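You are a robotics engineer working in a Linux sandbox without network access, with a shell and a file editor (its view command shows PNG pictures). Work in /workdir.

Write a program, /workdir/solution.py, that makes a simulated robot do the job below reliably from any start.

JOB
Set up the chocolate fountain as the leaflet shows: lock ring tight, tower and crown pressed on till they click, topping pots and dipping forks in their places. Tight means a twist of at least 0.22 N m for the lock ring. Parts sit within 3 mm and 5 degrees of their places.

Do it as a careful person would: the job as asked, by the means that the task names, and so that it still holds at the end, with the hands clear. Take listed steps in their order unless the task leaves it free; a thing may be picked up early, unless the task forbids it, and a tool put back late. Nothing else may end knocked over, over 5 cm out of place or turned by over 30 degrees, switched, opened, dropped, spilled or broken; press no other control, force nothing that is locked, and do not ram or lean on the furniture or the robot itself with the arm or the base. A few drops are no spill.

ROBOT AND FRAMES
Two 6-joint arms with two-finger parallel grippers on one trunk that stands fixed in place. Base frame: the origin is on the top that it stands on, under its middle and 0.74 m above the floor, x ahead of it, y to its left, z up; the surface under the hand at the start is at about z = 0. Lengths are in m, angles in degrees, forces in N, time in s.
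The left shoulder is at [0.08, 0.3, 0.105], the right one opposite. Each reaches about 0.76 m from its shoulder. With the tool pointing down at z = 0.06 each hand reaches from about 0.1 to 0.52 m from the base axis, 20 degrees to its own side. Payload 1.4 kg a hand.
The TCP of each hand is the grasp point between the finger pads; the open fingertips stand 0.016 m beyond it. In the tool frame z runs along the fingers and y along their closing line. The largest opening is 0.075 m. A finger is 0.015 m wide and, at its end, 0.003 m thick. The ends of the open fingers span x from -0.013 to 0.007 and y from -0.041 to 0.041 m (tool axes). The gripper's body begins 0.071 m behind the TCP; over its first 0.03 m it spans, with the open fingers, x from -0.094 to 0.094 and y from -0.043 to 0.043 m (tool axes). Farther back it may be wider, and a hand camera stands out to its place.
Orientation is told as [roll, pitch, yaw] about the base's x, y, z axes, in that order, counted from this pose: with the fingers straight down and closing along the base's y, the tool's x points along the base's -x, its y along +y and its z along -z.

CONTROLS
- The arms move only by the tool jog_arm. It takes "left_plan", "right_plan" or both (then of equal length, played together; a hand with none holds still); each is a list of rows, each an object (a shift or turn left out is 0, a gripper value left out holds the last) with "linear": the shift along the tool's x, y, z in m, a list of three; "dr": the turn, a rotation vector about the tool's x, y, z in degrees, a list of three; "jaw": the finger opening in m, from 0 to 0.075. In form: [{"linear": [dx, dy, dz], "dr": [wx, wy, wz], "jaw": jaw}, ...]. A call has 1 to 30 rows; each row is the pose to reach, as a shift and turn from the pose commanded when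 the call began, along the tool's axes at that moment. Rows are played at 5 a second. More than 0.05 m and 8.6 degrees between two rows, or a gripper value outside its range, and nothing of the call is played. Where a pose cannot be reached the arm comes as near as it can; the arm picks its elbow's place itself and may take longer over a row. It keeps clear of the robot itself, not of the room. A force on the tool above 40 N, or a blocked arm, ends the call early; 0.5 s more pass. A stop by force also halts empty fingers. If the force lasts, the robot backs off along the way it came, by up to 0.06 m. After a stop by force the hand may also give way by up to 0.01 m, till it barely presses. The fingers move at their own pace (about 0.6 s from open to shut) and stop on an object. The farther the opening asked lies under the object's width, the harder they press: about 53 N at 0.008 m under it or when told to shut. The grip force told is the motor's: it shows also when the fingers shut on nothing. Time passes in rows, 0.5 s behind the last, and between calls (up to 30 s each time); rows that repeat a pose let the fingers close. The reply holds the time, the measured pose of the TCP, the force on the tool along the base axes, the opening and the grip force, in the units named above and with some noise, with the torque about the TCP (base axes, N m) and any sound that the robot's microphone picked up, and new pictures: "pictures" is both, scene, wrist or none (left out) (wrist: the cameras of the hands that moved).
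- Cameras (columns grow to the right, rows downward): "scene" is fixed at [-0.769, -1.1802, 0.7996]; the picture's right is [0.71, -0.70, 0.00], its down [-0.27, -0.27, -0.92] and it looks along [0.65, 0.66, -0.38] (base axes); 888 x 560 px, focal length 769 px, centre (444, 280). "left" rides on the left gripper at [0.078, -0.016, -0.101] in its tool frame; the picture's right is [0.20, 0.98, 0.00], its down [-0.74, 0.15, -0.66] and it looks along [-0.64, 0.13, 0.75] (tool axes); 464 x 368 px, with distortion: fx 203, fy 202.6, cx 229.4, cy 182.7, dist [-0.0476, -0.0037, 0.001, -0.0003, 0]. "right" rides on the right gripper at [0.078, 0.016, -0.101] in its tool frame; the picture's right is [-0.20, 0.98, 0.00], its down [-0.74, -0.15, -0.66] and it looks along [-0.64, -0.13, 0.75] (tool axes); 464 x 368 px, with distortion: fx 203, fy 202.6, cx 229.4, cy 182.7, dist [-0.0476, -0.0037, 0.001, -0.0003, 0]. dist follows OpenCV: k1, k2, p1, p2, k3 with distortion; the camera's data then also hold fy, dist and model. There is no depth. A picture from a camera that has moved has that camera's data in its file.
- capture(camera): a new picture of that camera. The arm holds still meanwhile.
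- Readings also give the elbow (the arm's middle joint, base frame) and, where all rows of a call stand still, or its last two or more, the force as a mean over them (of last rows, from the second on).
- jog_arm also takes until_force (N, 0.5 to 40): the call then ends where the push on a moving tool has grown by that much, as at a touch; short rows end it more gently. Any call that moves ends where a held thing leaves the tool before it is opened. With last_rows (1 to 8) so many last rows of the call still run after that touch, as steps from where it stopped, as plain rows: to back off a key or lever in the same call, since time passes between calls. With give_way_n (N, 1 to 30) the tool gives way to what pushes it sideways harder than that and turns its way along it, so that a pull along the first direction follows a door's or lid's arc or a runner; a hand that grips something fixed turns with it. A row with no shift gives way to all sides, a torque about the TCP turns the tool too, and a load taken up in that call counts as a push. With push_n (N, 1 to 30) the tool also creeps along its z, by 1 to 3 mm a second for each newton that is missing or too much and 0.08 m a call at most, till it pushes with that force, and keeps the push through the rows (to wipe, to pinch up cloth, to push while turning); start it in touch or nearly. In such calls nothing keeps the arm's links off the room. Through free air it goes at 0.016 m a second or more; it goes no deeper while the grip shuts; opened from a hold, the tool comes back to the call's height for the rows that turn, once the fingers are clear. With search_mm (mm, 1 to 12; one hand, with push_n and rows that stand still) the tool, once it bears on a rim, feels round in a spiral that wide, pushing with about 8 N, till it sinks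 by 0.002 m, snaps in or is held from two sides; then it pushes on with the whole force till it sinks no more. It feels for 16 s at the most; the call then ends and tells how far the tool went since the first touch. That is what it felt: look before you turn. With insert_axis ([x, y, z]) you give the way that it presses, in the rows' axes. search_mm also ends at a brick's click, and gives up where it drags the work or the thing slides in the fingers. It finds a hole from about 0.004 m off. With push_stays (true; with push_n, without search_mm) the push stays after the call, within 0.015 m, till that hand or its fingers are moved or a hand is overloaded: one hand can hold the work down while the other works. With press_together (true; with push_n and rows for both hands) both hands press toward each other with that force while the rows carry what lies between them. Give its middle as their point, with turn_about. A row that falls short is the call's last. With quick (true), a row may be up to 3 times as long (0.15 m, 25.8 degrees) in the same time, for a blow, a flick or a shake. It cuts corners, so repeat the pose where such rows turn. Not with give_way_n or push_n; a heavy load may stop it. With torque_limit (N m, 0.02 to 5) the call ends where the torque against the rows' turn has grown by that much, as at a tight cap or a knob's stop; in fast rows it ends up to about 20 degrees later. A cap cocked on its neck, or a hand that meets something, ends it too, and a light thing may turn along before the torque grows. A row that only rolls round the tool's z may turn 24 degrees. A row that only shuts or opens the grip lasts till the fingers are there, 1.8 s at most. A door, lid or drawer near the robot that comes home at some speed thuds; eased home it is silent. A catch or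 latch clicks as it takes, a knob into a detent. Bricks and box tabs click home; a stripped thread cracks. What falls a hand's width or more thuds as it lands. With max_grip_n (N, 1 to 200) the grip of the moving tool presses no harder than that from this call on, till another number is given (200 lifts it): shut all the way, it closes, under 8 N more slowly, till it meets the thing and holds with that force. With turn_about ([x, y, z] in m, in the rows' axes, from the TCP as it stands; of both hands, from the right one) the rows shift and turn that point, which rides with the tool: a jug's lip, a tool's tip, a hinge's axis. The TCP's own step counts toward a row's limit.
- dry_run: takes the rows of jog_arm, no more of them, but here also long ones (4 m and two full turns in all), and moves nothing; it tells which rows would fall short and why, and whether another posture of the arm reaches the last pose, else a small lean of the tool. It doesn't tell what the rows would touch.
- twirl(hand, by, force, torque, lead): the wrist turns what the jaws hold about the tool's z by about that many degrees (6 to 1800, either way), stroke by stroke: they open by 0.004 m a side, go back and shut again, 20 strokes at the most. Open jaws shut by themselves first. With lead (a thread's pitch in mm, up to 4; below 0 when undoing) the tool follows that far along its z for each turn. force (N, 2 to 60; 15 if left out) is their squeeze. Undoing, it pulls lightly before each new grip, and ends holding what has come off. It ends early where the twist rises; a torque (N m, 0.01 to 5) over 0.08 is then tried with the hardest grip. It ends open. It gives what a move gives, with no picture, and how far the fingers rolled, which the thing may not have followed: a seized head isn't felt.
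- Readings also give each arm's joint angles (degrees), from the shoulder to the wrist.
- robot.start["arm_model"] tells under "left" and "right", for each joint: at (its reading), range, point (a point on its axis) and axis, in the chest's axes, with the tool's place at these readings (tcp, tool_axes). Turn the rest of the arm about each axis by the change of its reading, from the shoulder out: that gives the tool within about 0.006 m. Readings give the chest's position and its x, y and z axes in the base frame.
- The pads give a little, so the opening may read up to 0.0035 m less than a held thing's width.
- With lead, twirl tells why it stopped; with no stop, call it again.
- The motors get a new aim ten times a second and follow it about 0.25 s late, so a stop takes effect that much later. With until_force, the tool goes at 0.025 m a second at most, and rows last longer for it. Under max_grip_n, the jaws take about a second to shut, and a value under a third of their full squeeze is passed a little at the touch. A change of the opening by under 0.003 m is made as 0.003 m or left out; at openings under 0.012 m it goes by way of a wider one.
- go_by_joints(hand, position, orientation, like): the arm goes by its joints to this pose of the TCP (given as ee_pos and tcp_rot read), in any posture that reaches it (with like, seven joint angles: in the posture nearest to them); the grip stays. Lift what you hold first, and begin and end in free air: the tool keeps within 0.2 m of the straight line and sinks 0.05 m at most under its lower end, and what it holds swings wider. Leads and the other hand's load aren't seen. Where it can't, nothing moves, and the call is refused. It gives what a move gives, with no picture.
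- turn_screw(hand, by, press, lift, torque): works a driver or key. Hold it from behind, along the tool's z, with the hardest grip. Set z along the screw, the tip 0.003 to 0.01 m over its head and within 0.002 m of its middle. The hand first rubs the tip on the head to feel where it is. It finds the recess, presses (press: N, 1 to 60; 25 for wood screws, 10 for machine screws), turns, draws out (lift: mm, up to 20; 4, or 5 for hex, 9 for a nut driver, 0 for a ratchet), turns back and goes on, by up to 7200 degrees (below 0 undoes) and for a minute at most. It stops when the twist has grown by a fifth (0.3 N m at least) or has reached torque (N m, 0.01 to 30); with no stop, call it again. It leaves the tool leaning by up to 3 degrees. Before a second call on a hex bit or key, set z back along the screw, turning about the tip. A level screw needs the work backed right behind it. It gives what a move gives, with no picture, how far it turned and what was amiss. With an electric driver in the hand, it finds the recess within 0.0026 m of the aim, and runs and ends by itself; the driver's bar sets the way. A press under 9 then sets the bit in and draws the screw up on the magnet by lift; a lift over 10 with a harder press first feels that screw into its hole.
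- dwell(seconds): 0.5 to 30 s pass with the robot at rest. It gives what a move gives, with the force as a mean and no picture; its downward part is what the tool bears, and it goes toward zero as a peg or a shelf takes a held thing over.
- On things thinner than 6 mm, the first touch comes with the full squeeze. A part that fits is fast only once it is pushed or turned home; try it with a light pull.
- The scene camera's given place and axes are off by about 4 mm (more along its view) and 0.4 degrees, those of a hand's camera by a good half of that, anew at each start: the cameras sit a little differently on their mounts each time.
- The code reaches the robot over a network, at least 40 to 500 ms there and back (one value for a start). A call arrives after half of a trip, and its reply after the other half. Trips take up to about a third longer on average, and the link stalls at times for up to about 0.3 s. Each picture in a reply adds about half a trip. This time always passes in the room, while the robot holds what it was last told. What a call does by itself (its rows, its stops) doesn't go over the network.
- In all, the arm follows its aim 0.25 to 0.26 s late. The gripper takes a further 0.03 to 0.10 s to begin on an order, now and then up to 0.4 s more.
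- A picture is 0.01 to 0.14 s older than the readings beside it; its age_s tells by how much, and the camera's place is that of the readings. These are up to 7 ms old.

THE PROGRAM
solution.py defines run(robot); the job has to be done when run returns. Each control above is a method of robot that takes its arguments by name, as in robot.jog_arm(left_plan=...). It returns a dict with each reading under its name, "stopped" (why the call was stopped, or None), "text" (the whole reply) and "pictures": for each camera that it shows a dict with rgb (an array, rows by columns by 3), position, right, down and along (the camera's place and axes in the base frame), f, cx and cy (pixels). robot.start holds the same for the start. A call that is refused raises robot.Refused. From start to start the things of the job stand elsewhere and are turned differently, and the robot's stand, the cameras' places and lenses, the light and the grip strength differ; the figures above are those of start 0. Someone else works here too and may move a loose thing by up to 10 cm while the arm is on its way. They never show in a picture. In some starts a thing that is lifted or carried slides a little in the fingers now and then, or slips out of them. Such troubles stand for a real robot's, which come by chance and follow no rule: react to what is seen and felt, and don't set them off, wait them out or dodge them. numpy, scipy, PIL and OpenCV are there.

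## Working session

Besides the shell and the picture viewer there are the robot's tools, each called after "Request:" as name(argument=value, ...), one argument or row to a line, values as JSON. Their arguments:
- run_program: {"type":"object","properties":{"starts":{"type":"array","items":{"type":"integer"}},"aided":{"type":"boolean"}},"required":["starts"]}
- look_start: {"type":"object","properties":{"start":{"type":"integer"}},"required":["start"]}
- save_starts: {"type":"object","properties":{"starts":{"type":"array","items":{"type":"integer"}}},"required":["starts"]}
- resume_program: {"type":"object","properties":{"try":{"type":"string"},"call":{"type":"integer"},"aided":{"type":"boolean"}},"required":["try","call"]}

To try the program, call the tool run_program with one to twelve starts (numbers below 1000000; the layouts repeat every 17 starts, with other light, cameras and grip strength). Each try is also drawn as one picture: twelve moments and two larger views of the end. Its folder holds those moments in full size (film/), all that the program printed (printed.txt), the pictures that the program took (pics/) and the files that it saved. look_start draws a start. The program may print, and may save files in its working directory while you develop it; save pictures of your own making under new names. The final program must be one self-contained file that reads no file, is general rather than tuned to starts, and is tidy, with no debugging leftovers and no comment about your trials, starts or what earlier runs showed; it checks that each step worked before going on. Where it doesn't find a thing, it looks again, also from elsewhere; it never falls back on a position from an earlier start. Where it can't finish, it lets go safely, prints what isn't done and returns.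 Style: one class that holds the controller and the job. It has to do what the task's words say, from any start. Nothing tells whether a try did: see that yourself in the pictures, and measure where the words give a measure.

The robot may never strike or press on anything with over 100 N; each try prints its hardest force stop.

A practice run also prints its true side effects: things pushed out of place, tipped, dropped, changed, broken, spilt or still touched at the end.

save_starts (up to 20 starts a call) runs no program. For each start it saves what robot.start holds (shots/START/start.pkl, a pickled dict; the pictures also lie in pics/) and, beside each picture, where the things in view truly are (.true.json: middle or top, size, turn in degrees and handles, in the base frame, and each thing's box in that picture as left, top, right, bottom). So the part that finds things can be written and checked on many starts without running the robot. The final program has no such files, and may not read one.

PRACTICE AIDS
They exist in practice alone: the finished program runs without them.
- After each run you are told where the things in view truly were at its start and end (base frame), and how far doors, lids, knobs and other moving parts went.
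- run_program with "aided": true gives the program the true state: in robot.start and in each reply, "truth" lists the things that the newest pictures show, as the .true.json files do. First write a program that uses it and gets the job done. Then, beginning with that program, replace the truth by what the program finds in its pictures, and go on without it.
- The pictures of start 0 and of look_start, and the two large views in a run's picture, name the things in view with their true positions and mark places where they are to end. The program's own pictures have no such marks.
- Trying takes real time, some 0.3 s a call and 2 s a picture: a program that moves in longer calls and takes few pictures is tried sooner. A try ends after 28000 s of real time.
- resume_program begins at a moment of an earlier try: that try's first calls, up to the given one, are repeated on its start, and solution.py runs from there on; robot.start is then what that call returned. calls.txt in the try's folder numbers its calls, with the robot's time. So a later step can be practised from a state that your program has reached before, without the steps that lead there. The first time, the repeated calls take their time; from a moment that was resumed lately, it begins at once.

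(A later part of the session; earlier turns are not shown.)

```bash
cd /workdir; cat src/i_handle.py src/j_job.py dev/devkit.py dev/mk.sh dev/x6.py dev/x5.py dev/off.py dev/show.py dev/log
```

```text
    # ---- Taking and placing ----

    def miss(self, name, goal):
        """How far a thing is beside and above a goal, and how much it leans."""
        between = inverse(goal) @ self.pose(name)
        return norm(between[:2, 3]), between[2, 3], lean(between)

    def grasps(self, hand):
        """Whether the fingers stand as far apart as their grip should have them."""
        return abs(self.opening(hand) + 1 - self.hold[hand].width) < min(0.6 * self.hold[hand].width, 6)

    def survey_fountain(self, view, but):
        for name in list(self.anchor):
            if name != but and 'base' in (name, self.bearer[name]):
                self.observe(view, name)

    def watch(self, hand, name):
        """Takes a picture and measures one thing and the fountain in it; tells whether that thing showed."""
        view = self.look(hand)
        held = self.bearer[name] in SIDE
        if held:
            self.unsettle(name, (0.3, 0.1, 0.3, 0.3, 1, 0.3))
        shows = self.observe(view, name, 0.38 if held else 0.45)
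        if not shows:
            spread = self.spread.copy()
            self.unsettle(name, (4, 1, 4, 3, 10, 3) if held else (6, 6, 1, 1, 1, 4))
            shows = self.observe(view, name, 0.52)
            if not shows:
                self.spread = spread
        self.survey_fountain(view, name)
        return shows

    def reach(self, name, choice):
        """Brings the open fingers down round a thing by sight; tells whether they got there."""
        hand, grip = choice.hand, choice.grip
        tool = lambda: respin(self.pose(name), choice.spun) @ grip.pose
        self.jaw[hand], self.hold[hand] = grip.opening, grip
        if not (self.make_way(hand) and self.travel(hand, self.solve(hand, up(LIFT, tool())))):
            return False
        if not self.bearer[name]:
            self.unsettle(name, (3, 3, 0.5, 0.5, 0.5, 0.5))
        for height in (26, 4):
            there = self.watch(hand, name)
            if not (there and self.joint_room(hand, self.solve(hand, tool())) > 2
                    and self.settle(hand, up(height, tool()), 1.5)):
                self.glide(hand, up(LIFT - height, self.pose(hand)))
                if not there:
                    self.forget(name)
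                return False
        return self.glide(hand, tool())

    def grasp(self, name, choice):
        """Grips a thing; tells whether it's between the fingers."""
        hand = choice.hand
        if not self.reach(name, choice):
            return False
        self.grip(hand, 0)
        self.say('gap', self.opening(hand), choice.grip.width, untwist(inverse(respin(self.pose(name), choice.spun) @ choice.grip.pose) @ self.pose(hand)))
        if self.grasps(hand):
            return True
        self.grip(hand, choice.grip.opening)
        self.glide(hand, up(LIFT, self.pose(hand)))
        self.forget(name)
        return False

    def take(self, name, choice):
        """Picks a thing up, clear of the fountain if it was on it."""
        hand, self.sounds = choice.hand, ''
        if self.grasp(name, choice):
            beside, above, _ = self.miss(name, self.place(name))
            self.suppose(name, self.pose(name), (1.5, 1.5, 1.5, 2, 4, 2), hand)
            self.glide(hand, up(PLACES[name].clear - above if beside < 20 else LIFT, self.aimed(hand)), 8)
            if self.grasps(hand):
                self.watch(hand, name)

    def bring(self, name, goal):
        """The tool's pose that has the held thing at a goal, spun as it is now."""
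        now = self.pose(name)
        return respin(goal, now) @ inverse(now) @ self.pose(self.bearer[name])

    def hover(self, name, goal, way):
        """Carries the held thing to above a goal; tells whether it got there."""
        hand = self.bearer[name]
        grip = SimpleNamespace(pose=inverse(self.pose(name)) @ self.pose(hand), opening=self.hold[hand].opening)
        rating, spun = self.best_spin(hand, name, goal, grip, (way.end, way.clear))
        return rating > -np.inf and self.travel(hand, self.solve(hand, up(way.clear + 3, spun @ grip.pose)))

    def align(self, name, goal):
        """Brings the held thing to where goal() says, by sight; tells whether it got there."""
        hand = self.bearer[name]
        for _ in range(3):
            self.settle(hand, self.bring(name, goal()))
            if not (self.grasps(hand) and self.watch(hand, name)):
                return False
            beside, above, tilt = self.miss(name, goal())
            self.say('align', beside, above, tilt, self.rel(name))
            if beside < 1.1 and abs(above) < 1.8 and tilt < 1.5:
                break
        return beside < 2.5 and abs(above) < 3

    def sink(self, name, goal, high, low):
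        """Lowers the held thing from one height over a goal toward another; tells the height it came to."""
        hand = self.bearer[name]
        heights = np.r_[high, high, np.arange(high, low, -3.0), low, low]
        self.trace(hand, up(heights, self.bring(name, goal)), 1.5 * (heights == low))
        self.watch(hand, name)
        self.say('sink', low, self.miss(name, goal), self.reading[hand + '_force'], self.rel(name))
        return self.miss(name, goal)[1]

    def pass_gate(self, name, goal, gate, end):
        """Tries a narrow part with light touches round the goal; tells how far aside it went in, or None."""
        hand = self.bearer[name]
        x, y, _ = self.middle(name) - (self.pose(hand) @ self.mount[hand])[:3, 3]
        for size, angle in TRIALS:
            aside = shift(size * cos(atan(y, x) + angle), size * sin(atan(y, x) + angle), 0)
            if self.sink(name, aside @ goal(), gate, max(gate - 11, end)) < gate - 7:
                return aside
            if not self.grasps(hand):
                break
        return None

    def lower(self, name, goal, way):
        """Takes the held thing down through the gates of its berth; tells whether it came home."""
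        aside = np.eye(4)
        if not self.watch(self.bearer[name], name):
            return False
        for gate in way.gates:
            if not self.align(name, lambda: aside @ up(gate, goal())):
                return False
            if gate == way.end:
                return True
            aside = self.pass_gate(name, goal, gate, way.end)
            if aside is None:
                return False
        return gate - 13 < way.end or self.sink(name, aside @ goal(), gate - 11, way.end) < way.end + 5

    def release(self, hand, name, goal, bearer):
        """Lets go, draws the hand back and looks whether the thing is at the goal or where it was let go."""
        guesses = [respin(goal, self.pose(name)), self.pose(name)]
        self.glide(hand, self.pose(hand))
        self.grip(hand, self.hold[hand].opening)
        self.suppose(name, guesses[0], np.zeros(6), bearer)
        self.glide(hand, up(LIFT - 15, self.pose(hand)))
        view, shares = self.look(hand), []
        self.survey_fountain(view, name)
        for guess in guesses:
            self.suppose(name, guess, (2, 2, 3, 3, 3, 2), bearer)
            fit = self.locate(view, name)
            shares.append(fit.share if fit else 0)
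        self.suppose(name, guesses[np.argmax(shares)], (2, 2, 3, 3, 3, 2), bearer)
        self.say('released', np.round(shares, 2).tolist())
        if not self.observe(view, name):
            self.forget(name)

    def put(self, name, aside):
        """Puts the held thing in its place, aiming `aside` of it, or else on a free spot of the board."""
        hand, way = self.bearer[name], PLACES[name]
        goal = lambda: shift(*aside, 0) @ self.place(name)
        if self.detour or not self.hover(name, goal(), way):
            self.detour = False
            self.set_aside(name, self.stopovers(name))
        elif self.lower(name, goal, way):
            if any(grip is self.hold[hand] for grip in PRESSING.get(name, ())):
                self.push_home(hand)
            self.release(hand, name, self.place(name), 'base')
        else:
            self.glide(hand, up(way.clear + 3 - self.miss(name, goal())[1], self.pose(hand)), 6)

    def set_aside(self, name, spots):
        """Puts the held thing down on the first of these spots that it can reach."""
        hand, way = self.bearer[name], berth(None, 25, (10,))
        for spot in spots:
            if not self.grasps(hand):
                return
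            if self.hover(name, spot, way):
                self.watch(hand, name)
                self.align(name, lambda: up(10, spot))
                self.sink(name, spot, 10, -2)
                self.release(hand, name, spot, None)
                return

    def fetch(self, name):
        choice = self.plan(name)
        self.say('fetch', name, self.detour, choice and repr((choice.hand, round(choice.merit), round(atan(choice.grip.pose[0, 2], -choice.grip.pose[2, 2])), choice.grip.width)))
        if choice:
            self.take(name, choice)
        else:
            self.forget(name)

    # ---- Fastening ----

    def twist_ring(self, hand, angle, **options):
        """Turns the gripped lock ring along its thread, clockwise for a positive angle."""
        axis, angles = self.pose('lock ring'), np.linspace(0, angle, 2 + int(angle / 7.6))[1:]
        turned = axis @ up(-PITCH * angles / 360, turn('z', -angles)) @ inverse(axis)
        return self.trace(hand, turned @ self.aimed(hand), **options)

    def swing(self, hand):
        """The tool's poses in the longest clockwise stroke that a hand can give the lock ring."""
        grip = GRIPS['lock ring'][0]
        tools = self.pose('lock ring') @ turn('z', -np.arange(0, 720, 7.5)) @ grip.pose
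        q = self.solve(hand, tools)
        unable = (self.joint_room(hand, q) < 4) | (self.clearance(hand, q, grip.opening) < 0)
        return max(np.split(tools, np.flatnonzero(unable)), key=len)[1:30]

    def stroke(self, hand):
        """Takes the lock ring afresh and turns it as far as the wrist goes; tells whether it came tight."""
        tools = self.swing(hand)
        now = np.argmin(norm(untwist(inverse(self.pose(hand)) @ tools)[:, 3:]))
        self.trace(hand, tools[now::-1])
        self.settle(hand, tools[0], 1.5)
        self.grip(hand, 0)
        tight = False
        if self.grasps(hand) and not self.twist_ring(hand, 7.5 * (len(tools) - 1), push=2, torque_limit=0.25):
            for _ in range(8):
                self.twist_ring(hand, 3)
                tight = self.reading[hand + '_moment'][2] > TIGHT
                self.say('creep', repr(self.reading[hand + '_moment'][2]))
                if tight:
                    break
        self.say('stroke', len(tools), self.reading[hand + '_moment'], self.joints(hand), self.rel('lock ring'))
        self.glide(hand, self.pose(hand))
        self.grip(hand, self.hold[hand].opening)
        return tight

    def tighten(self, name):
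        """Screws the lock ring down; tells whether it's tight on the basin."""
        choices = self.choices(name, self.pose(name), GRIPS[name][:1])
        choice = max(choices, key=lambda choice: len(self.swing(choice.hand)) + choice.merit / 4, default=None)
        if not (choice and self.reach(name, choice)):
            return False
        hand, tight = choice.hand, False
        for _ in range(14):
            tight = self.stroke(hand)
            self.unsettle(name, (0.2, 0.2, 1, 0.2, 0.2, 0))
            self.unsettle('base', (0.5, 0.5, 0, 0, 0, 0.5))
            if not self.watch(hand, name) or tight:
                break
        self.glide(hand, up(LIFT, self.pose(hand)))
        return tight and self.miss(name, self.place(name))[1] < 3

    def clicked(self):
        return self.sounds.rfind('snap') > self.sounds.rfind('pop')

    def push_home(self, hand):
        """Pushes what the fingers hold straight down, harder and harder, till it clicks."""
        tool, push = self.pose(hand), 0
        while push < 32 and not self.clicked():
            if not self.trace(hand, [tool] * 5, push + np.array([2, 4, 6, 8, 8])):
                break
            push += 8
        self.say('pressed', push, self.sounds, self.reading[hand + '_force'], untwist(inverse(tool) @ self.pose(hand)))
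        if push:
            self.trace(hand, [tool] * 4, np.linspace(push, 0, 5)[1:])

    def press(self, name):
        """Grips the tower or the crown from above and pushes it home; tells whether it has clicked."""
        if not self.clicked():
            choices = self.choices(name, self.pose(name), PRESSING[name])
            if choices and self.grasp(name, choices[0]):
                self.push_home(choices[0].hand)
                self.release(choices[0].hand, name, self.place(name), 'base')
        return self.clicked() and name in self.anchor

    # ---- The job ----

    def seated(self, name):
        """Whether a thing is seen in its place, though perhaps not yet fast."""
        beside, above, tilt = self.miss(name, self.place(name))
        return beside < 5 and above < (10 if name == 'lock ring' else 6 if name in PRESSING else 3.5) and tilt < 6

    def install(self, name):
        """Does whatever a thing needs next till it's in its place and fast; tells whether it is."""
        fasten = {'lock ring': self.tighten, 'tower': self.press, 'crown': self.press}.get(name)
        tries = 0
        for _ in range(16):
            hand = self.bearer.get(name)
            if name not in self.anchor:
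                self.find(name)
            elif hand in SIDE and not self.grasps(hand):
                self.forget(name)
            elif hand in SIDE:
                self.put(name, 1.8 * min(tries, 1) * np.array([cos(137 * tries), sin(137 * tries)]))
                tries += 1
            elif not self.seated(name):
                self.fetch(name)
            elif not fasten or fasten(name):
                self.suppose(name, respin(self.place(name), self.pose(name)), (0.5, 0.5, 1, 0.5, 0.5, 5), 'base')
                return True
        return False


import pickle, time
np.set_printoptions(precision=1, suppress=True, linewidth=200, legacy='1.25')
TRUE = {'base': 'fountain base', 'basin': 'fountain basin', 'tower': 'fountain tower', 'crown': 'fountain crown', 'white pot': 'white topping pot', 'pink pot': 'pink topping pot',
        'red fork': 'red dipping fork', 'teal fork': 'teal dipping fork', 'yellow fork': 'yellow dipping fork'}
class Spy:
    def __init__(s, robot, dev): s.r, s.dev, s.start, s.Refused = robot, dev, robot.start, getattr(robot, 'Refused', None)
    def __getattr__(s, k):
        def call(**a):
            d = s.dev; r = getattr(s.r, k)(**a); d.calls += 1; d.note_truth(r); d.last = r
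            if k == 'capture': d.now = {t['name']: t for t in r.get('truth') or []}
            odd = {x: r[x] for x in r if not x.startswith(('left_', 'right_', 'chest')) and 'joints allow' not in x and x not in ('taken', 'stops so far', 'stopped', 'text', 'time_s', 'pictures', 'truth')}
            if odd or r.get('stopped'): d.say('!!', k, r.get('stopped'), odd)
            return r
        return call
class Dev(Fountain):
    quiet = False
    def __init__(s, robot):
        s.log = open('dev.txt', 'w'); s.all_views = []; s.truth = {}; s.t0 = time.time(); s.calls = 0; s.count = 0; s.now = {}
        super().__init__(Spy(robot, s)); s.note_truth(robot.start)
    def say(s, *a): print(f'[{s.calls}]', *[round(float(x), 1) if isinstance(x, (float, np.floating)) else np.array(x) if isinstance(x, tuple) else x for x in a], file=s.log, flush=True)
    def note_truth(s, r):
        for t in r.get('truth') or []: s.truth[t['name']] = t
    def true(s, name): return s.truth.get(TRUE.get(name, name))
    def look(s, hand):
        v = super().look(hand); v.n = s.calls; v.truth = s.now; s.all_views.append(v)
        v.before = s.memory(); return v
    def memory(s): return dict(state=s.state.copy(), spread=s.spread.copy(), anchor=dict(s.anchor), bearer=dict(s.bearer), reading={k: x for k, x in s.reading.items() if k.startswith(('left', 'right'))})
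    def observe(s, view, name, *a, **k):
        s.fit = None; ok = super().observe(view, name, *a, **k); f = s.fit
        if not s.quiet and f is not None and name == getattr(s, 'focus', name) and not ok: s.say(f"  {view.hand[0]} {name}: {'ok' if ok else 'NO'} {f.share:.2f} n{f.count} s{f.surprise:.0f}", s.rel(name))
        return ok
    def watch(s, hand, name): s.focus = name; return super().watch(hand, name)
    def locate(s, view, name): s.fit = super().locate(view, name); return s.fit
    def rel(s, name):
        """estimate and truth, both relative to the base"""
        t, b = s.true(name), s.true('base'); e = s.middle(name) - s.pose('base')[:3, 3] * [1, 1, 0]
        if not (t and b): return f'{e} lean {lean(s.pose(name)):.1f}'
        tr = 1000 * (np.array(t['centre']) - np.array(b['centre']) * [1, 1, 0])
        return f"{e} lean {lean(s.pose(name)):.1f} true {tr.round().astype(int)} {t['tilt']}" + ('' if TRUE.get(name, name) in s.now else ' (old)')
    def thin(s, views): return [dict(vars(v), maps={}, image=None, free=None) for v in views]
    def fat(s, v):
        v = SimpleNamespace(**v); v.image = cv2.GaussianBlur(v.lens['rgb'].astype(np.float32), (0, 0), 0.7); v.free = s.uncovered(v); return v
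    def dump(s, path='dump.pkl'):
        pickle.dump(dict(s.memory(), views=s.thin(s.all_views), start=s.first if hasattr(s, 'first') else dict(s.robot.start), truth=s.truth, board=s.board), open(path, 'wb'))
    def check(s, tag):
        D = {k: x for k, x in vars(s).items() if k not in ('log', 'robot', 'model', 'all_views', 'views', 'last')}
        D['first'] = s.first if hasattr(s, 'first') else dict(s.robot.start); D['views'] = s.thin(s.views)
        pickle.dump(D, open(f'ck_{s.calls}.pkl', 'wb')); s.say('CHECKPOINT', tag, f'{time.time() - s.t0:.0f}s', time.strftime('%H:%M:%S'))
    @classmethod
    def resume(cls, robot, path):
        s = cls.__new__(cls); s.last_seen, s.hold = {}, {}; vars(s).update(pickle.load(open(path, 'rb'))); s.log = open('dev.txt', 'w'); s.robot = Spy(robot, s); s.t0 = time.time()
        if not hasattr(s, 'scale'):
            n = len(s.state); s.scale = {k: n + i for i, k in enumerate(SHAPES)}; s.state = np.r_[s.state, np.zeros(len(SHAPES))]
            P = np.diag(np.r_[np.zeros(n + 1), np.full(len(SHAPES) - 1, .36)]); P[:n, :n] = s.spread; s.spread = P
        s.model = {name: s.build(**shape) for name, shape in SHAPES.items()}; s.all_views = []; s.views = [s.fat(v) for v in s.views]
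        return s
    def aided_start(s):
        s.quiet = True; s.park('right'); s.find_base('left')
        for hand in SIDE:
            s.say('cal', s.calibrate(hand, 8)); s.park(hand)
        s.quiet = False
        off = (s.pose('base')[:3, 3] - 1000 * np.array(s.true('base')['centre'])) * [1, 1, 0]
        for n in PLACES:
            t = s.true(n); c = 1000 * np.array(t['centre']) + off
            if t['tilt'] > 45: s.suppose(n, shift(*c) @ turn('z', t['yaw'] + 90) @ turn('y', 94.8) @ shift(0, 0, -60), (4, 4, 1.5, 2, 2, 5))
            else: s.suppose(n, shift(*(c - s.model[n].middle)), s.attitudes(n, False)[0][1])
        s.board = s.pose('auger')[:3, 3] * [1, 1, 0] + [-65, 135, 0]; s.board_doubt = 4; s.floor = 48
    def find(s, n):
        q = s.quiet; s.quiet = True; ok = super().find(n); s.quiet = q; s.say('FIND', n, ok, sorted([round(t[0], 2) for t in s.tries])[::-1][:5], s.rel(n) if ok else ''); return ok
    def forget(s, n): s.say('FORGET', n); super().forget(n)
    def route(s, *a, **k):
        r = super().route(*a, **k)
        if r is None: s.say('NO ROUTE', a[0], s.joints(a[0]), a[1], s.clearance(a[0], np.array([s.joints(a[0]), a[1]]), load=s.load(a[0])))
        return r
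    def install(s, n):
        ok = super().install(n); s.say('INSTALL', n, ok, s.rel(n) if n in s.anchor else '', f"t={s.clock}"); s.check(n); return ok
    def take_reply(s, r): s.clock = r.get('time_s'); super().take_reply(r)
    @classmethod
    def go(cls, d, first='basin', last=None):
        names = list(PLACES)
        try:
            for n in names[names.index(first):names.index(last) + 1 if last else None]:
                if not d.install(n): break
        finally: d.dump()
#!/bin/bash
# mk.sh [test.py]: builds solution.py (with the dev kit and a test if given)
cd /workdir; cat src/[a-y]_*.py > dev/core.py
if [ -n "$1" ]; then cat dev/core.py dev/devkit.py $1 > solution.py; else cat dev/core.py src/z_run.py > solution.py; fi
cat dev/core.py dev/devkit.py > dev/kit.py
def run(robot):
    d = Dev.resume(robot, '/workdir/runs/029_start0/ck_426.pkl')
    Dev.go(d, 'crown')
def run(robot):
    d = Dev.resume(robot, '/workdir/runs/025_start0/ck_374.pkl'); n = 'large tier'; h = 'right'; d.quiet = True
    rise = lambda: d.miss(n, d.place(n))[1]
    def truth():
        tr = d.true(n); return f"true rise {tr['centre'][2] * 1000 - 127.5:.1f} tilt {tr['tilt']}"
    try:
        for k in range(20):
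            m = 'RT'[k % 2]
            if k % 2 == 0: off = (0, 1.0, 1.0, 1.0, 1.0, 1.7, 1.7, 1.7, 1.7, 0.5)[k // 2] * np.array([cos(k * 45.), sin(k * 45.)])
            G = respin(d.place(n), d.pose(n)); grip = inverse(d.pose(n)) @ d.pose(h)
            G = G @ turn('z', atan(-grip[0, 1], grip[1, 1])) @ shift(*off, 0); grip = turn('z', -atan(-grip[0, 1], grip[1, 1])) @ grip
            tip = lambda r, a, e=0: up(r, G) @ shift(e, 0, 17) @ turn('y', a) @ shift(0, 0, -17) @ grip
            d.sounds = ''; note = ''
            if m == 'R':
                d.settle(h, tip(33, 0), 0.8)
            else:
                d.settle(h, tip(36, 6, 0.8), 0.8)
                d.trace(h, [tip(r, 6, 0.8) for r in (34, 32, 30, 28, 27, 26, 26)], push=[0, 0, 0, 0, 0.5, 1, 1]); a = rise()
                d.watch(h, n); note = f'engaged {a:.1f} {np.round(d.miss(n, d.place(n)), 1)} {truth()};'
            d.grip(h, 68); d.suppose(n, up(0, respin(d.place(n), d.pose(n))), (0.5, 0.5, 2, 1, 1, 0), 'base'); d.look(h)
            res = truth(); tz = d.true(n)['centre'][2] * 1000 - 127.5
            d.say(m, off, note, 'released', res)
            if tz > 3:
                d.suppose(n, up(tz, d.pose(n)), (1.5, 1.5, 2, 5, 5, 0), 'base')
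            d.watch(h, n); pose = d.pose(n)
            d.settle(h, respin(pose, G) @ pinch(27, 50), 1); d.grip(h, 0); d.suppose(n, pose, (1.5, 1.5, 1.5, 2, 4, 2), h)
            d.glide(h, up(37 - rise(), d.pose(h)), 5); ok = d.watch(h, n)
            if 'pop' in d.sounds or not ok: d.say('ABORT', ok, truth()); break
    finally: d.dump()
from kit import *
import os
os.chdir('/workdir/v')
class Fake:
    """kinematic stand-in: follows the rows exactly"""
    def __init__(s, start): s.start = start; s.f = None; s.calls = 0
    def jog_arm(s, **k):
        s.calls += 1; out = {'stopped': None, 'text': ''}
        for h in SIDE:
            if h+'_plan' in k:
                r = k[h+'_plan'][-1]; T = s.f.aim[h] @ twist(np.r_[np.array(r['linear'])*1000, r['dr']])
                out[h+'_ee_pos'] = T[:3, 3]/1000; out[h+'_tcp_rot'] = Rotation.from_matrix((T @ turn('y', 180))[:3, :3]).as_euler('xyz', degrees=True); out[h+'_finger_gap'] = r['jaw']
        return out
def fresh(start, cls=Dev):
    if isinstance(start, int): start = pickle.load(open(f'/workdir/shots/{start}/start.pkl', 'rb'))
    r = Fake(start); d = cls(r); r.f = d; return d
def put(d, h, q):
    T = d.chain(h, q)[-1]; d.aim[h] = T
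    d.reading[h+'_ee_pos'] = T[:3, 3]/1000; d.reading[h+'_tcp_rot'] = Rotation.from_matrix((T @ turn('y', 180))[:3, :3]).as_euler('xyz', degrees=True)
def load(run, state=True, file='dump.pkl'):
    import glob
    D = pickle.load(open(glob.glob(f'/workdir/runs/{run}*/{file}')[0], 'rb')); d = fresh(D['start']); d.truth = D['truth']
    d.all_views = [d.fat(v) for v in D['views']]
    if state:
        d.state, d.spread, d.anchor = D['state'], D['spread'], D['anchor']; d.bearer = D.get('bearer', dict.fromkeys(d.anchor))
        d.reading.update(D.get('reading', {}))
        if 'board' in D: d.board = D['board']; d.board_doubt = 4; d.floor = 8
    d.say = print
    return d
def at(d, n):
    """the program's memory just before it used picture n"""
    v = next(v for v in d.all_views if v.n == n); m = v.before
    d.state, d.spread, d.anchor, d.bearer = m['state'].copy(), m['spread'].copy(), dict(m['anchor']), dict(m['bearer']); d.reading.update(m['reading']); d.now = v.truth; d.truth.update(v.truth)
    return v
def after(d, n):
    """picture n, with the memory after it was used"""
    v = at(d, n); later = [w for w in d.all_views if w.n > n]; q = d.quiet; d.quiet = True
    for name in sorted(d.anchor, key=lambda k: d.bearer[k] not in SIDE): d.observe(v, name)
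    d.quiet = q; return v
def draw(d, v, names=None, k=2, seen=None, crop=None):
    im = cv2.resize(v.lens['rgb'], None, fx=k, fy=k, interpolation=cv2.INTER_CUBIC); cam = d.camera(v); U = []
    for n in (names if names is not None else d.anchor):
        Z = inverse(cam) @ d.pose(n) if seen is None else seen
        u = d.project(v, carry(Z, d.edges(n, Z, cam if seen is None else None)[0])); u = u[d.pick_pixels(v.free, u)]; U.append(u)
        for x, y in (u+.5)*k-.5: cv2.circle(im, (int(x*16), int(y*16)), 12, (0, 255, 0), -1, cv2.LINE_AA, 4)
    if crop:
        u = np.vstack(U + [np.zeros((0, 2))]); c = (u.max(0)+u.min(0))/2*k if len(u) else np.array([232, 184])*k; im = cv2.getRectSubPix(im, (crop, crop), tuple(map(float, c)))
    cv2.putText(im, f'{v.n}{v.hand[0]}', (3, 14), 0, .5, (0, 255, 255), 1)
    return im
def save(ims, cols=3, out='/workdir/v/a.png'):
    h = max(i.shape[0] for i in ims); w = max(i.shape[1] for i in ims)
    W = np.zeros((h*((len(ims)+cols-1)//cols), w*cols, 3), np.uint8)
    for k, i in enumerate(ims): W[k//cols*h:k//cols*h+i.shape[0], k%cols*w:k%cols*w+i.shape[1]] = i
    cv2.imwrite(out, W[..., ::-1])
from off import *
import sys
# show.py RUN k cols crop n1 n2 ... (n:name draws only that thing; n- draws nothing)
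d=load(sys.argv[1]); k,cols,crop=map(int,sys.argv[2:5]); ims=[]
for a in sys.argv[5:]:
    n=int(a.split(':')[0].rstrip('-')); v=after(d,n); names=[] if a.endswith('-') else [x for x in d.anchor if a.split(':')[1] in x] if ':' in a else None
    ims.append(draw(d,v,names,k,crop=crop or None))
save(ims,cols)
#!/bin/bash
# log [run]: the newest (or given) run's dev log
r=$(ls -d /workdir/runs/${1:-}* | tail -1); echo $r; sed 's/  */ /g; s/\[ /[/g' $r/dev.txt | cut -c1-${W:-260}
```

View /workdir/start0/pics/000_scene.png

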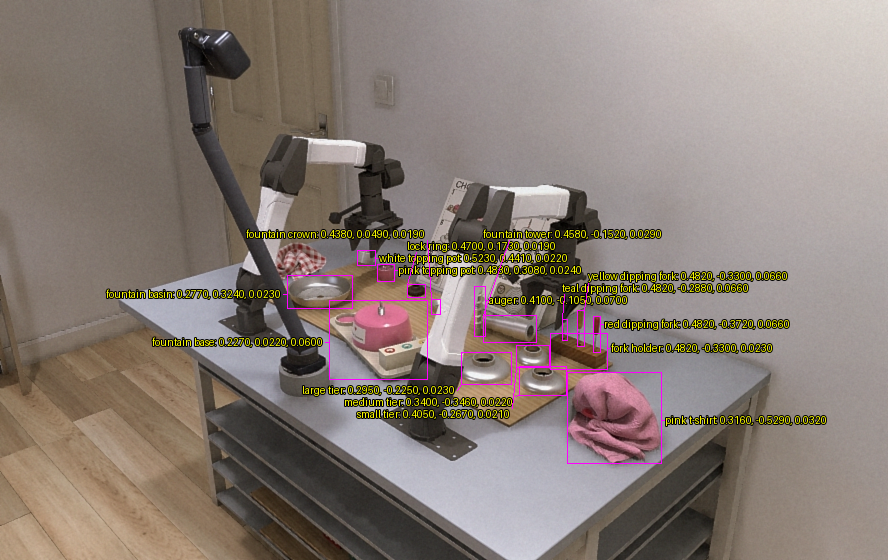

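```bash
cd /workdir; cat dev/t10.py dev/t12.py dev/lay.py; ls runs shots; ls runs/013*; du -sh runs
```

```text
from off import *
import sys
for r in sys.argv[1:]:
    d=load(r); d.say=lambda *a:None; off=(d.pose('base')[:3, 3] - 1000*np.array(d.true('base')['centre']))*[1, 1, 0]
    V=[v for v in d.all_views if not hasattr(v,'target')]; d.anchor={'base':d.anchor['base']}; T={}; d.board=np.array([345.,30,0]); d.board_doubt=50
    for v in V: T.update(v.truth)
    out=[]; T0=time.time()
    for n in ['basin','auger','large tier','medium tier','small tier','lock ring','pink pot','yellow fork','teal fork','red fork','tower','crown','white pot']:
        ok=d.search(n,V); tr=d.tries
        if n=='tower' and not ok: ok=d.search(n,V,True); tr=tr+d.tries
        c=1000*np.array(T[TRUE.get(n,n)]['centre'])+off
        if n=='auger' and ok: d.board=d.pose(n)[:3,3]*[1,1,0]+[-65,135,0]; d.board_doubt=5
        e=[norm(carry(p,d.model[n].middle[None])[0]-c) for m,p,_ in tr]
        good=max([m for (m,_,_),x in zip(tr,e) if x<9],default=0); bad=max([m for (m,_,_),x in zip(tr,e) if x>=20],default=0)
        out.append(f"{n[:4]} {good*100:.0f}/{bad*100:.0f}"+('!' if bad>good-.05 or not ok else ''))
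    print(r[4:],len(V),f'{time.time()-T0:.0f}s',' '.join(out),flush=True)
from off import *
from lay import lay
import sys
def world(s, head=90):
    d=fresh(s); T=lay(s); d.floor=48; d.board_doubt=4
    for h in SIDE: put(d,h,np.array([-15, -35, 85, 70, 90, 0.0]))
    a=np.array(T['auger']['centre'])*1000; d.board=a*[1,1,0]+[-65,135,0]
    for n in SHAPES:
        t=T.get(TRUE.get(n,n))
        if t is None:
            k={'red fork':-42,'yellow fork':0,'teal fork':42}[n]; t=dict(centre=(d.board+[137,-360+k,66])/1000,yaw=0,tilt=0)
        c=np.array(t['centre'])*1000
        if n=='base': P=shift(c[0],c[1],8)@turn('z',t['yaw'])
        elif n=='tower' and t['tilt']: P=shift(*c)@turn('z',t['yaw']+head)@turn('y',94.8)@shift(0,0,-60)
        else: P=shift(*c)@turn('y',t['tilt'])@shift(*-d.model[n].middle)
        d.suppose(n,P,np.zeros(6))
    return d
tag=lambda c: f"{c.hand[0]}{c.merit:.0f}@{atan(c.grip.pose[0,2],-c.grip.pose[2,2]):.0f}"+(f"w{c.grip.width}" if c.grip.width in (31,36,41,46) else '') if c else 'NONE'
if __name__=='__main__':
  for s in map(int,sys.argv[1:]):
    d=world(s); out=[]; t0=time.time()
    for n in PLACES:
        c=d.plan(n); t=tag(c)
        if d.detour:
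            spot=next(p for p in d.stopovers(n) if d.sift(n,p,[c])); d.suppose(n,spot,np.zeros(6)); t=f"[{t}>{tag(d.plan(n))}]"
        d.suppose(n,d.place(n),np.zeros(6),'base')
        if n in PRESSING: t+='+'+tag(d.choices(n,d.pose(n),PRESSING[n])[0])
        if n=='lock ring': t+='+'+'/'.join(str(len(d.swing(h))) for h in SIDE)
        out.append(f"{n[:2]}:"+t)
    print(s,*out,f'{time.time()-t0:.0f}s',flush=True)
import json,glob,numpy as np
def lay(s):
    T={}
    for f in glob.glob(f'/workdir/shots/{s}/pics/*.true.json'):
        for t in json.load(open(f))['things']: T[t['name']]=t
    return T
if __name__=='__main__':
  names=set()
  for s in range(17):
    T=lay(s); names|=set(T)
    def g(k,y=False):
        t=[v for n,v in T.items() if k in n]
        if not t: return '-'
        t=t[0]; return ','.join(str(round(1000*c)) for c in t['centre'][:2])+(f"/{t['yaw']:.0f}" if y else '')+(f"t{t['tilt']}" if t.get('tilt') else '')
    print(s,*[f'{k[:5]}:{g(k,y)}' for k,y in (('base',1),('auger',0),('holder',1),('board',1),('leaf',1),('shirt',0),('napkin',0),('white',0),('pink top',0),('large',0))])
  print(names)
runs:
002_start0
003_start0
004_start0
005_start0
006_start0
007_start4
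007_start8
008_start3
009_start3
010_start0
011_start0
012_start10
012_start3
012_start8
013_start18
013_start23
013_start26
013_start31
013_start32
013_start33
014_start0
014_start18
015_start0
016_start0
017_start0
018_start0
019_start0
020_start0
021_start0
022_start0
023_start0
024_start0
025_start0
026_start0
027_start0
028_start0
029_start0
030_start0

shots:
0
1
10
11
12
13
14
15
16
2
3
4
5
6
7
8
9
runs/013_start18:
calls.txt
dev.txt
dump.pkl
film
film.png
pics
printed.txt
solution.py

runs/013_start23:
calls.txt
dev.txt
dump.pkl
film
film.png
pics
printed.txt
solution.py

runs/013_start26:
calls.txt
dev.txt
dump.pkl
film
film.png
pics
printed.txt
solution.py

runs/013_start31:
calls.txt
dev.txt
dump.pkl
film
film.png
pics
printed.txt
solution.py

runs/013_start32:
calls.txt
dev.txt
dump.pkl
film
film.png
pics
printed.txt
solution.py

runs/013_start33:
calls.txt
dev.txt
dump.pkl
film
film.png
pics
printed.txt
solution.py
2.1G	runs
```

```bash
cd /workdir; for d in runs/013_* runs/012_*; do echo $d $(stat -c '%y' $d/solution.py $d/dev.txt $d/dump.pkl $d/film.png | cut -c12-19) $(wc -l < $d/calls.txt); done; cat runs/013_start18/dev.txt | head -20; tail -30 runs/013_start18/solution.py; df -h /workdir | tail -1; cd dev; python3 lay.py
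```

```text
runs/013_start18 14:15:32 14:18:53 14:18:57 00:00:00 76
runs/013_start23 14:15:59 14:19:21 14:19:26 00:00:00 73
runs/013_start26 14:15:34 14:19:14 14:19:18 00:00:00 75
runs/013_start31 14:15:33 14:19:01 14:19:06 00:00:00 74
runs/013_start32 14:16:00 14:19:35 14:19:38 00:00:00 75
runs/013_start33 14:15:33 14:18:46 14:18:50 00:00:00 75
runs/012_start10 13:52:22 13:54:52 13:57:55 00:00:00 130
runs/012_start3 13:52:21 13:54:47 13:57:45 00:00:00 130
runs/012_start8 13:52:21 13:54:59 13:57:50 00:00:00 127
  v0 l base: share 0.73 n 608 sur 1.8 at [235.  111.5  59.5] lean 0.0 err [-7.   5.5 -0.5] tilt 0
True
  v1 l base: share 0.77 n 616 sur 1.4 at [235.  110.1  59.5] lean 0.0 err [-7.   4.1 -0.5] tilt 0
  v2 l base: share 0.63 n 888 sur 3.4 at [234.3 108.9  59.5] lean 0.0 err [-7.7  2.9 -0.5] tilt 0
  v3 l base: share 0.70 n 775 sur 11.3 at [236.1 109.2  59.5] lean 0.0 err [-5.9  3.2 -0.5] tilt 0
  v4 l base: share 0.64 n 680 sur 8.9 at [235.3 107.8  59.5] lean 0.0 err [-6.7  1.8 -0.5] tilt 0
  v5 l base: share 0.58 n 699 sur 2.5 at [235.2 107.6  59.5] lean 0.0 err [-6.8  1.6 -0.5] tilt 0
  v6 l base: share 0.68 n 592 sur 4.4 at [235.3 107.7  59.5] lean 0.0 err [-6.7  1.7 -0.5] tilt 0
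  v7 l base: share 0.70 n 666 sur 3.6 at [235.2 108.   59.5] lean 0.0 err [-6.8  2.  -0.5] tilt 0
  v8 l base: share 0.70 n 781 sur 1.5 at [235.2 108.   59.5] lean 0.0 err [-6.8  2.  -0.5] tilt 0
cal 8
  v10 l base: share 0.77 n 325 sur 3.3 at [235.3 107.5  59.5] lean 0.0 err [-6.7  1.5 -0.5] tilt 0
  v11 l base: share 0.86 n 99 sur 0.9 at [235.2 107.7  59.5] lean 0.0 err [-6.8  1.7 -0.5] tilt 0
  v12 l base: share 0.74 n 669 sur 2.7 at [235.  107.7  59.5] lean 0.0 err [-7.   1.7 -0.5] tilt 0
  v13 l base: share 0.70 n 165 sur 1.4 at [235.  107.8  59.5] lean 0.0 err [-7.   1.8 -0.5] tilt 0
  v14 l base: share 0.74 n 386 sur 5.1 at [235.  107.8  59.5] lean 0.0 err [-7.   1.8 -0.5] tilt 0
  v15 l base: share 0.54 n 138 sur 5.8 at [235.4 107.4  59.5] lean 0.0 err [-6.6  1.4 -0.5] tilt 0
  v16 l base: share 0.76 n 569 sur 3.6 at [235.4 107.3  59.5] lean 0.0 err [-6.6  1.3 -0.5] tilt 0
  v17 l base: share 0.75 n 588 sur 4.6 at [235.4 107.4  59.5] lean 0.0 err [-6.6  1.4 -0.5] tilt 0
survey 8 105.87252759933472
        if odd or r['stopped']: s.say('!!', r['stopped'], odd)
    def look(s, hand):
        cap = s.robot.capture
        class R:
            def capture(_, **k):
                r = cap(**k); s.note_truth(r); s.now = {t['name']: t for t in r.get('truth') or []}; return r
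        rob, s.robot = s.robot, R()
        try: v = super().look(hand)
        finally: s.robot = rob
        v.n = len(s.all_views); v.truth = s.now; s.all_views.append(v); return v
    def absorb(s, view, name, fit):
        super().absorb(view, name, fit)
        s.say(f'  v{view.n} {view.hand[0]} {name}: share {fit.share:.2f} n {fit.count} sur {fit.surprise:.1f}', s.report(name))
    def report(s, name):
        P = s.pose(name); c = carry(P, s.model[name].middle[None])[0]; t = s.true(name)
        return f'at {c.round(1)} lean {lean(P):.1f}' + (f" err {(c - 1000 * np.array(t['centre'])).round(1)} tilt {t['tilt']}" if t else '')
    def dump(s, path='dump.pkl'):
        V = [dict(vars(v), maps={}, image=None, free=None) for v in s.all_views]
        pickle.dump(dict(views=V, start={k: v for k, v in s.robot.start.items()}, state=s.state, spread=s.spread, anchor=s.anchor, truth=s.truth), open(path, 'wb'))
def run(robot):
    d = Dev(robot)
    try:
        d.park('right'); d.say(d.find_base('left'))
        for hand in SIDE:
            d.say('cal', d.calibrate(hand, 8))
            P = np.mgrid[170:560:30, 15:520:30, 25:26].reshape(3, -1).T * [1., SIDE[hand], 1]
            V = d.survey(hand, P); d.say('survey', len(V), time.time() - d.t0)
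            for v in V: v.survey = True
            d.park(hand)
    finally: d.dump()
/dev/vda        252G  3.6G   78G   5% /
0 base:227,22/-105 auger:410,-105 holde:482,-330/0 board:- leaf:- shirt:316,-529 napki:- white:523,441t18 pink :483,308 large:295,-225
1 base:242,106/-13 auger:410,-55 holde:482,-280/0 board:345,80/-90 leaf:- shirt:316,-479 napki:- white:400,439 pink :483,379 large:295,-175
2 base:198,25/-81 auger:407,-112 holde:481,-336/0 board:- leaf:- shirt:316,-529 napki:- white:408,429 pink :443,313 large:293,-233
3 base:235,65/88 auger:410,-105 holde:482,-330/0 board:- leaf:- shirt:316,-529 napki:- white:430,433 pink :524,323t17 large:295,-225
4 base:275,30/-90 auger:410,-105 holde:482,-330/0 board:- leaf:- shirt:316,-529 napki:- white:423,376 pink :528,287t15 large:295,-225
5 base:253,44/-90 auger:410,-105 holde:482,-330/0 board:- leaf:- shirt:316,-529 napki:343,563 white:433,380 pink :552,346 large:295,-225
6 base:225,80/-90 auger:360,-55 holde:432,-280/0 board:- leaf:- shirt:266,-479 napki:- white:392,471 pink :481,417t13 large:245,-175
7 base:212,44/-61 auger:406,-98 holde:480,-322/0 board:- leaf:- shirt:316,-529 napki:- white:500,434 pink :501,318 large:292,-219
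8 base:275,30/-90 auger:410,-105 holde:482,-330/0 board:- leaf:- shirt:316,-529 napki:- white:497,442 pink :455,335 large:295,-225
9 base:225,-20/-90 auger:360,-155 holde:432,-380/0 board:- leaf:- shirt:- napki:293,513 white:473,372t19 pink :418,251 large:245,-275
10 base:291,19/-10 auger:410,-105 holde:482,-330/0 board:- leaf:- shirt:316,-529 napki:- white:465,431 pink :500,338 large:266,-169
11 base:216,36/-104 auger:410,-105 holde:482,-330/0 board:- leaf:- shirt:316,-529 napki:- white:525,422t17 pink :508,307 large:295,-225
12 base:225,-20/-90 auger:360,-155 holde:432,-380/0 board:- leaf:- shirt:- napki:293,513 white:412,367 pink :428,246 large:245,-275
13 base:228,31/76 auger:410,-105 holde:482,-330/0 board:- leaf:- shirt:316,-529 napki:- white:454,424 pink :463,328 large:295,-225
14 base:183,43/-103 auger:410,-105 holde:482,-330/0 board:- leaf:- shirt:316,-529 napki:343,563 white:523,455t19 pink :552,363 large:295,-225
15 base:289,-81/-9 auger:410,-205 holde:- board:- leaf:- shirt:316,-629 napki:343,463 white:410,302 pink :523,222t19 large:295,-325
16 base:215,36/110 auger:410,-105 holde:482,-330/0 board:- leaf:- shirt:316,-529 napki:- white:347,438 pink :529,354t14 large:295,-225
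{'fountain crown', 'fountain board', 'fountain basin', 'white topping pot', 'red dipping fork', 'fountain tower', 'red checked napkin', 'medium tier', 'teal dipping fork', 'lock ring', 'small tier', 'fork holder', 'large tier', 'auger', 'pink topping pot', 'fountain base', 'pink t-shirt', 'yellow dipping fork'}
```

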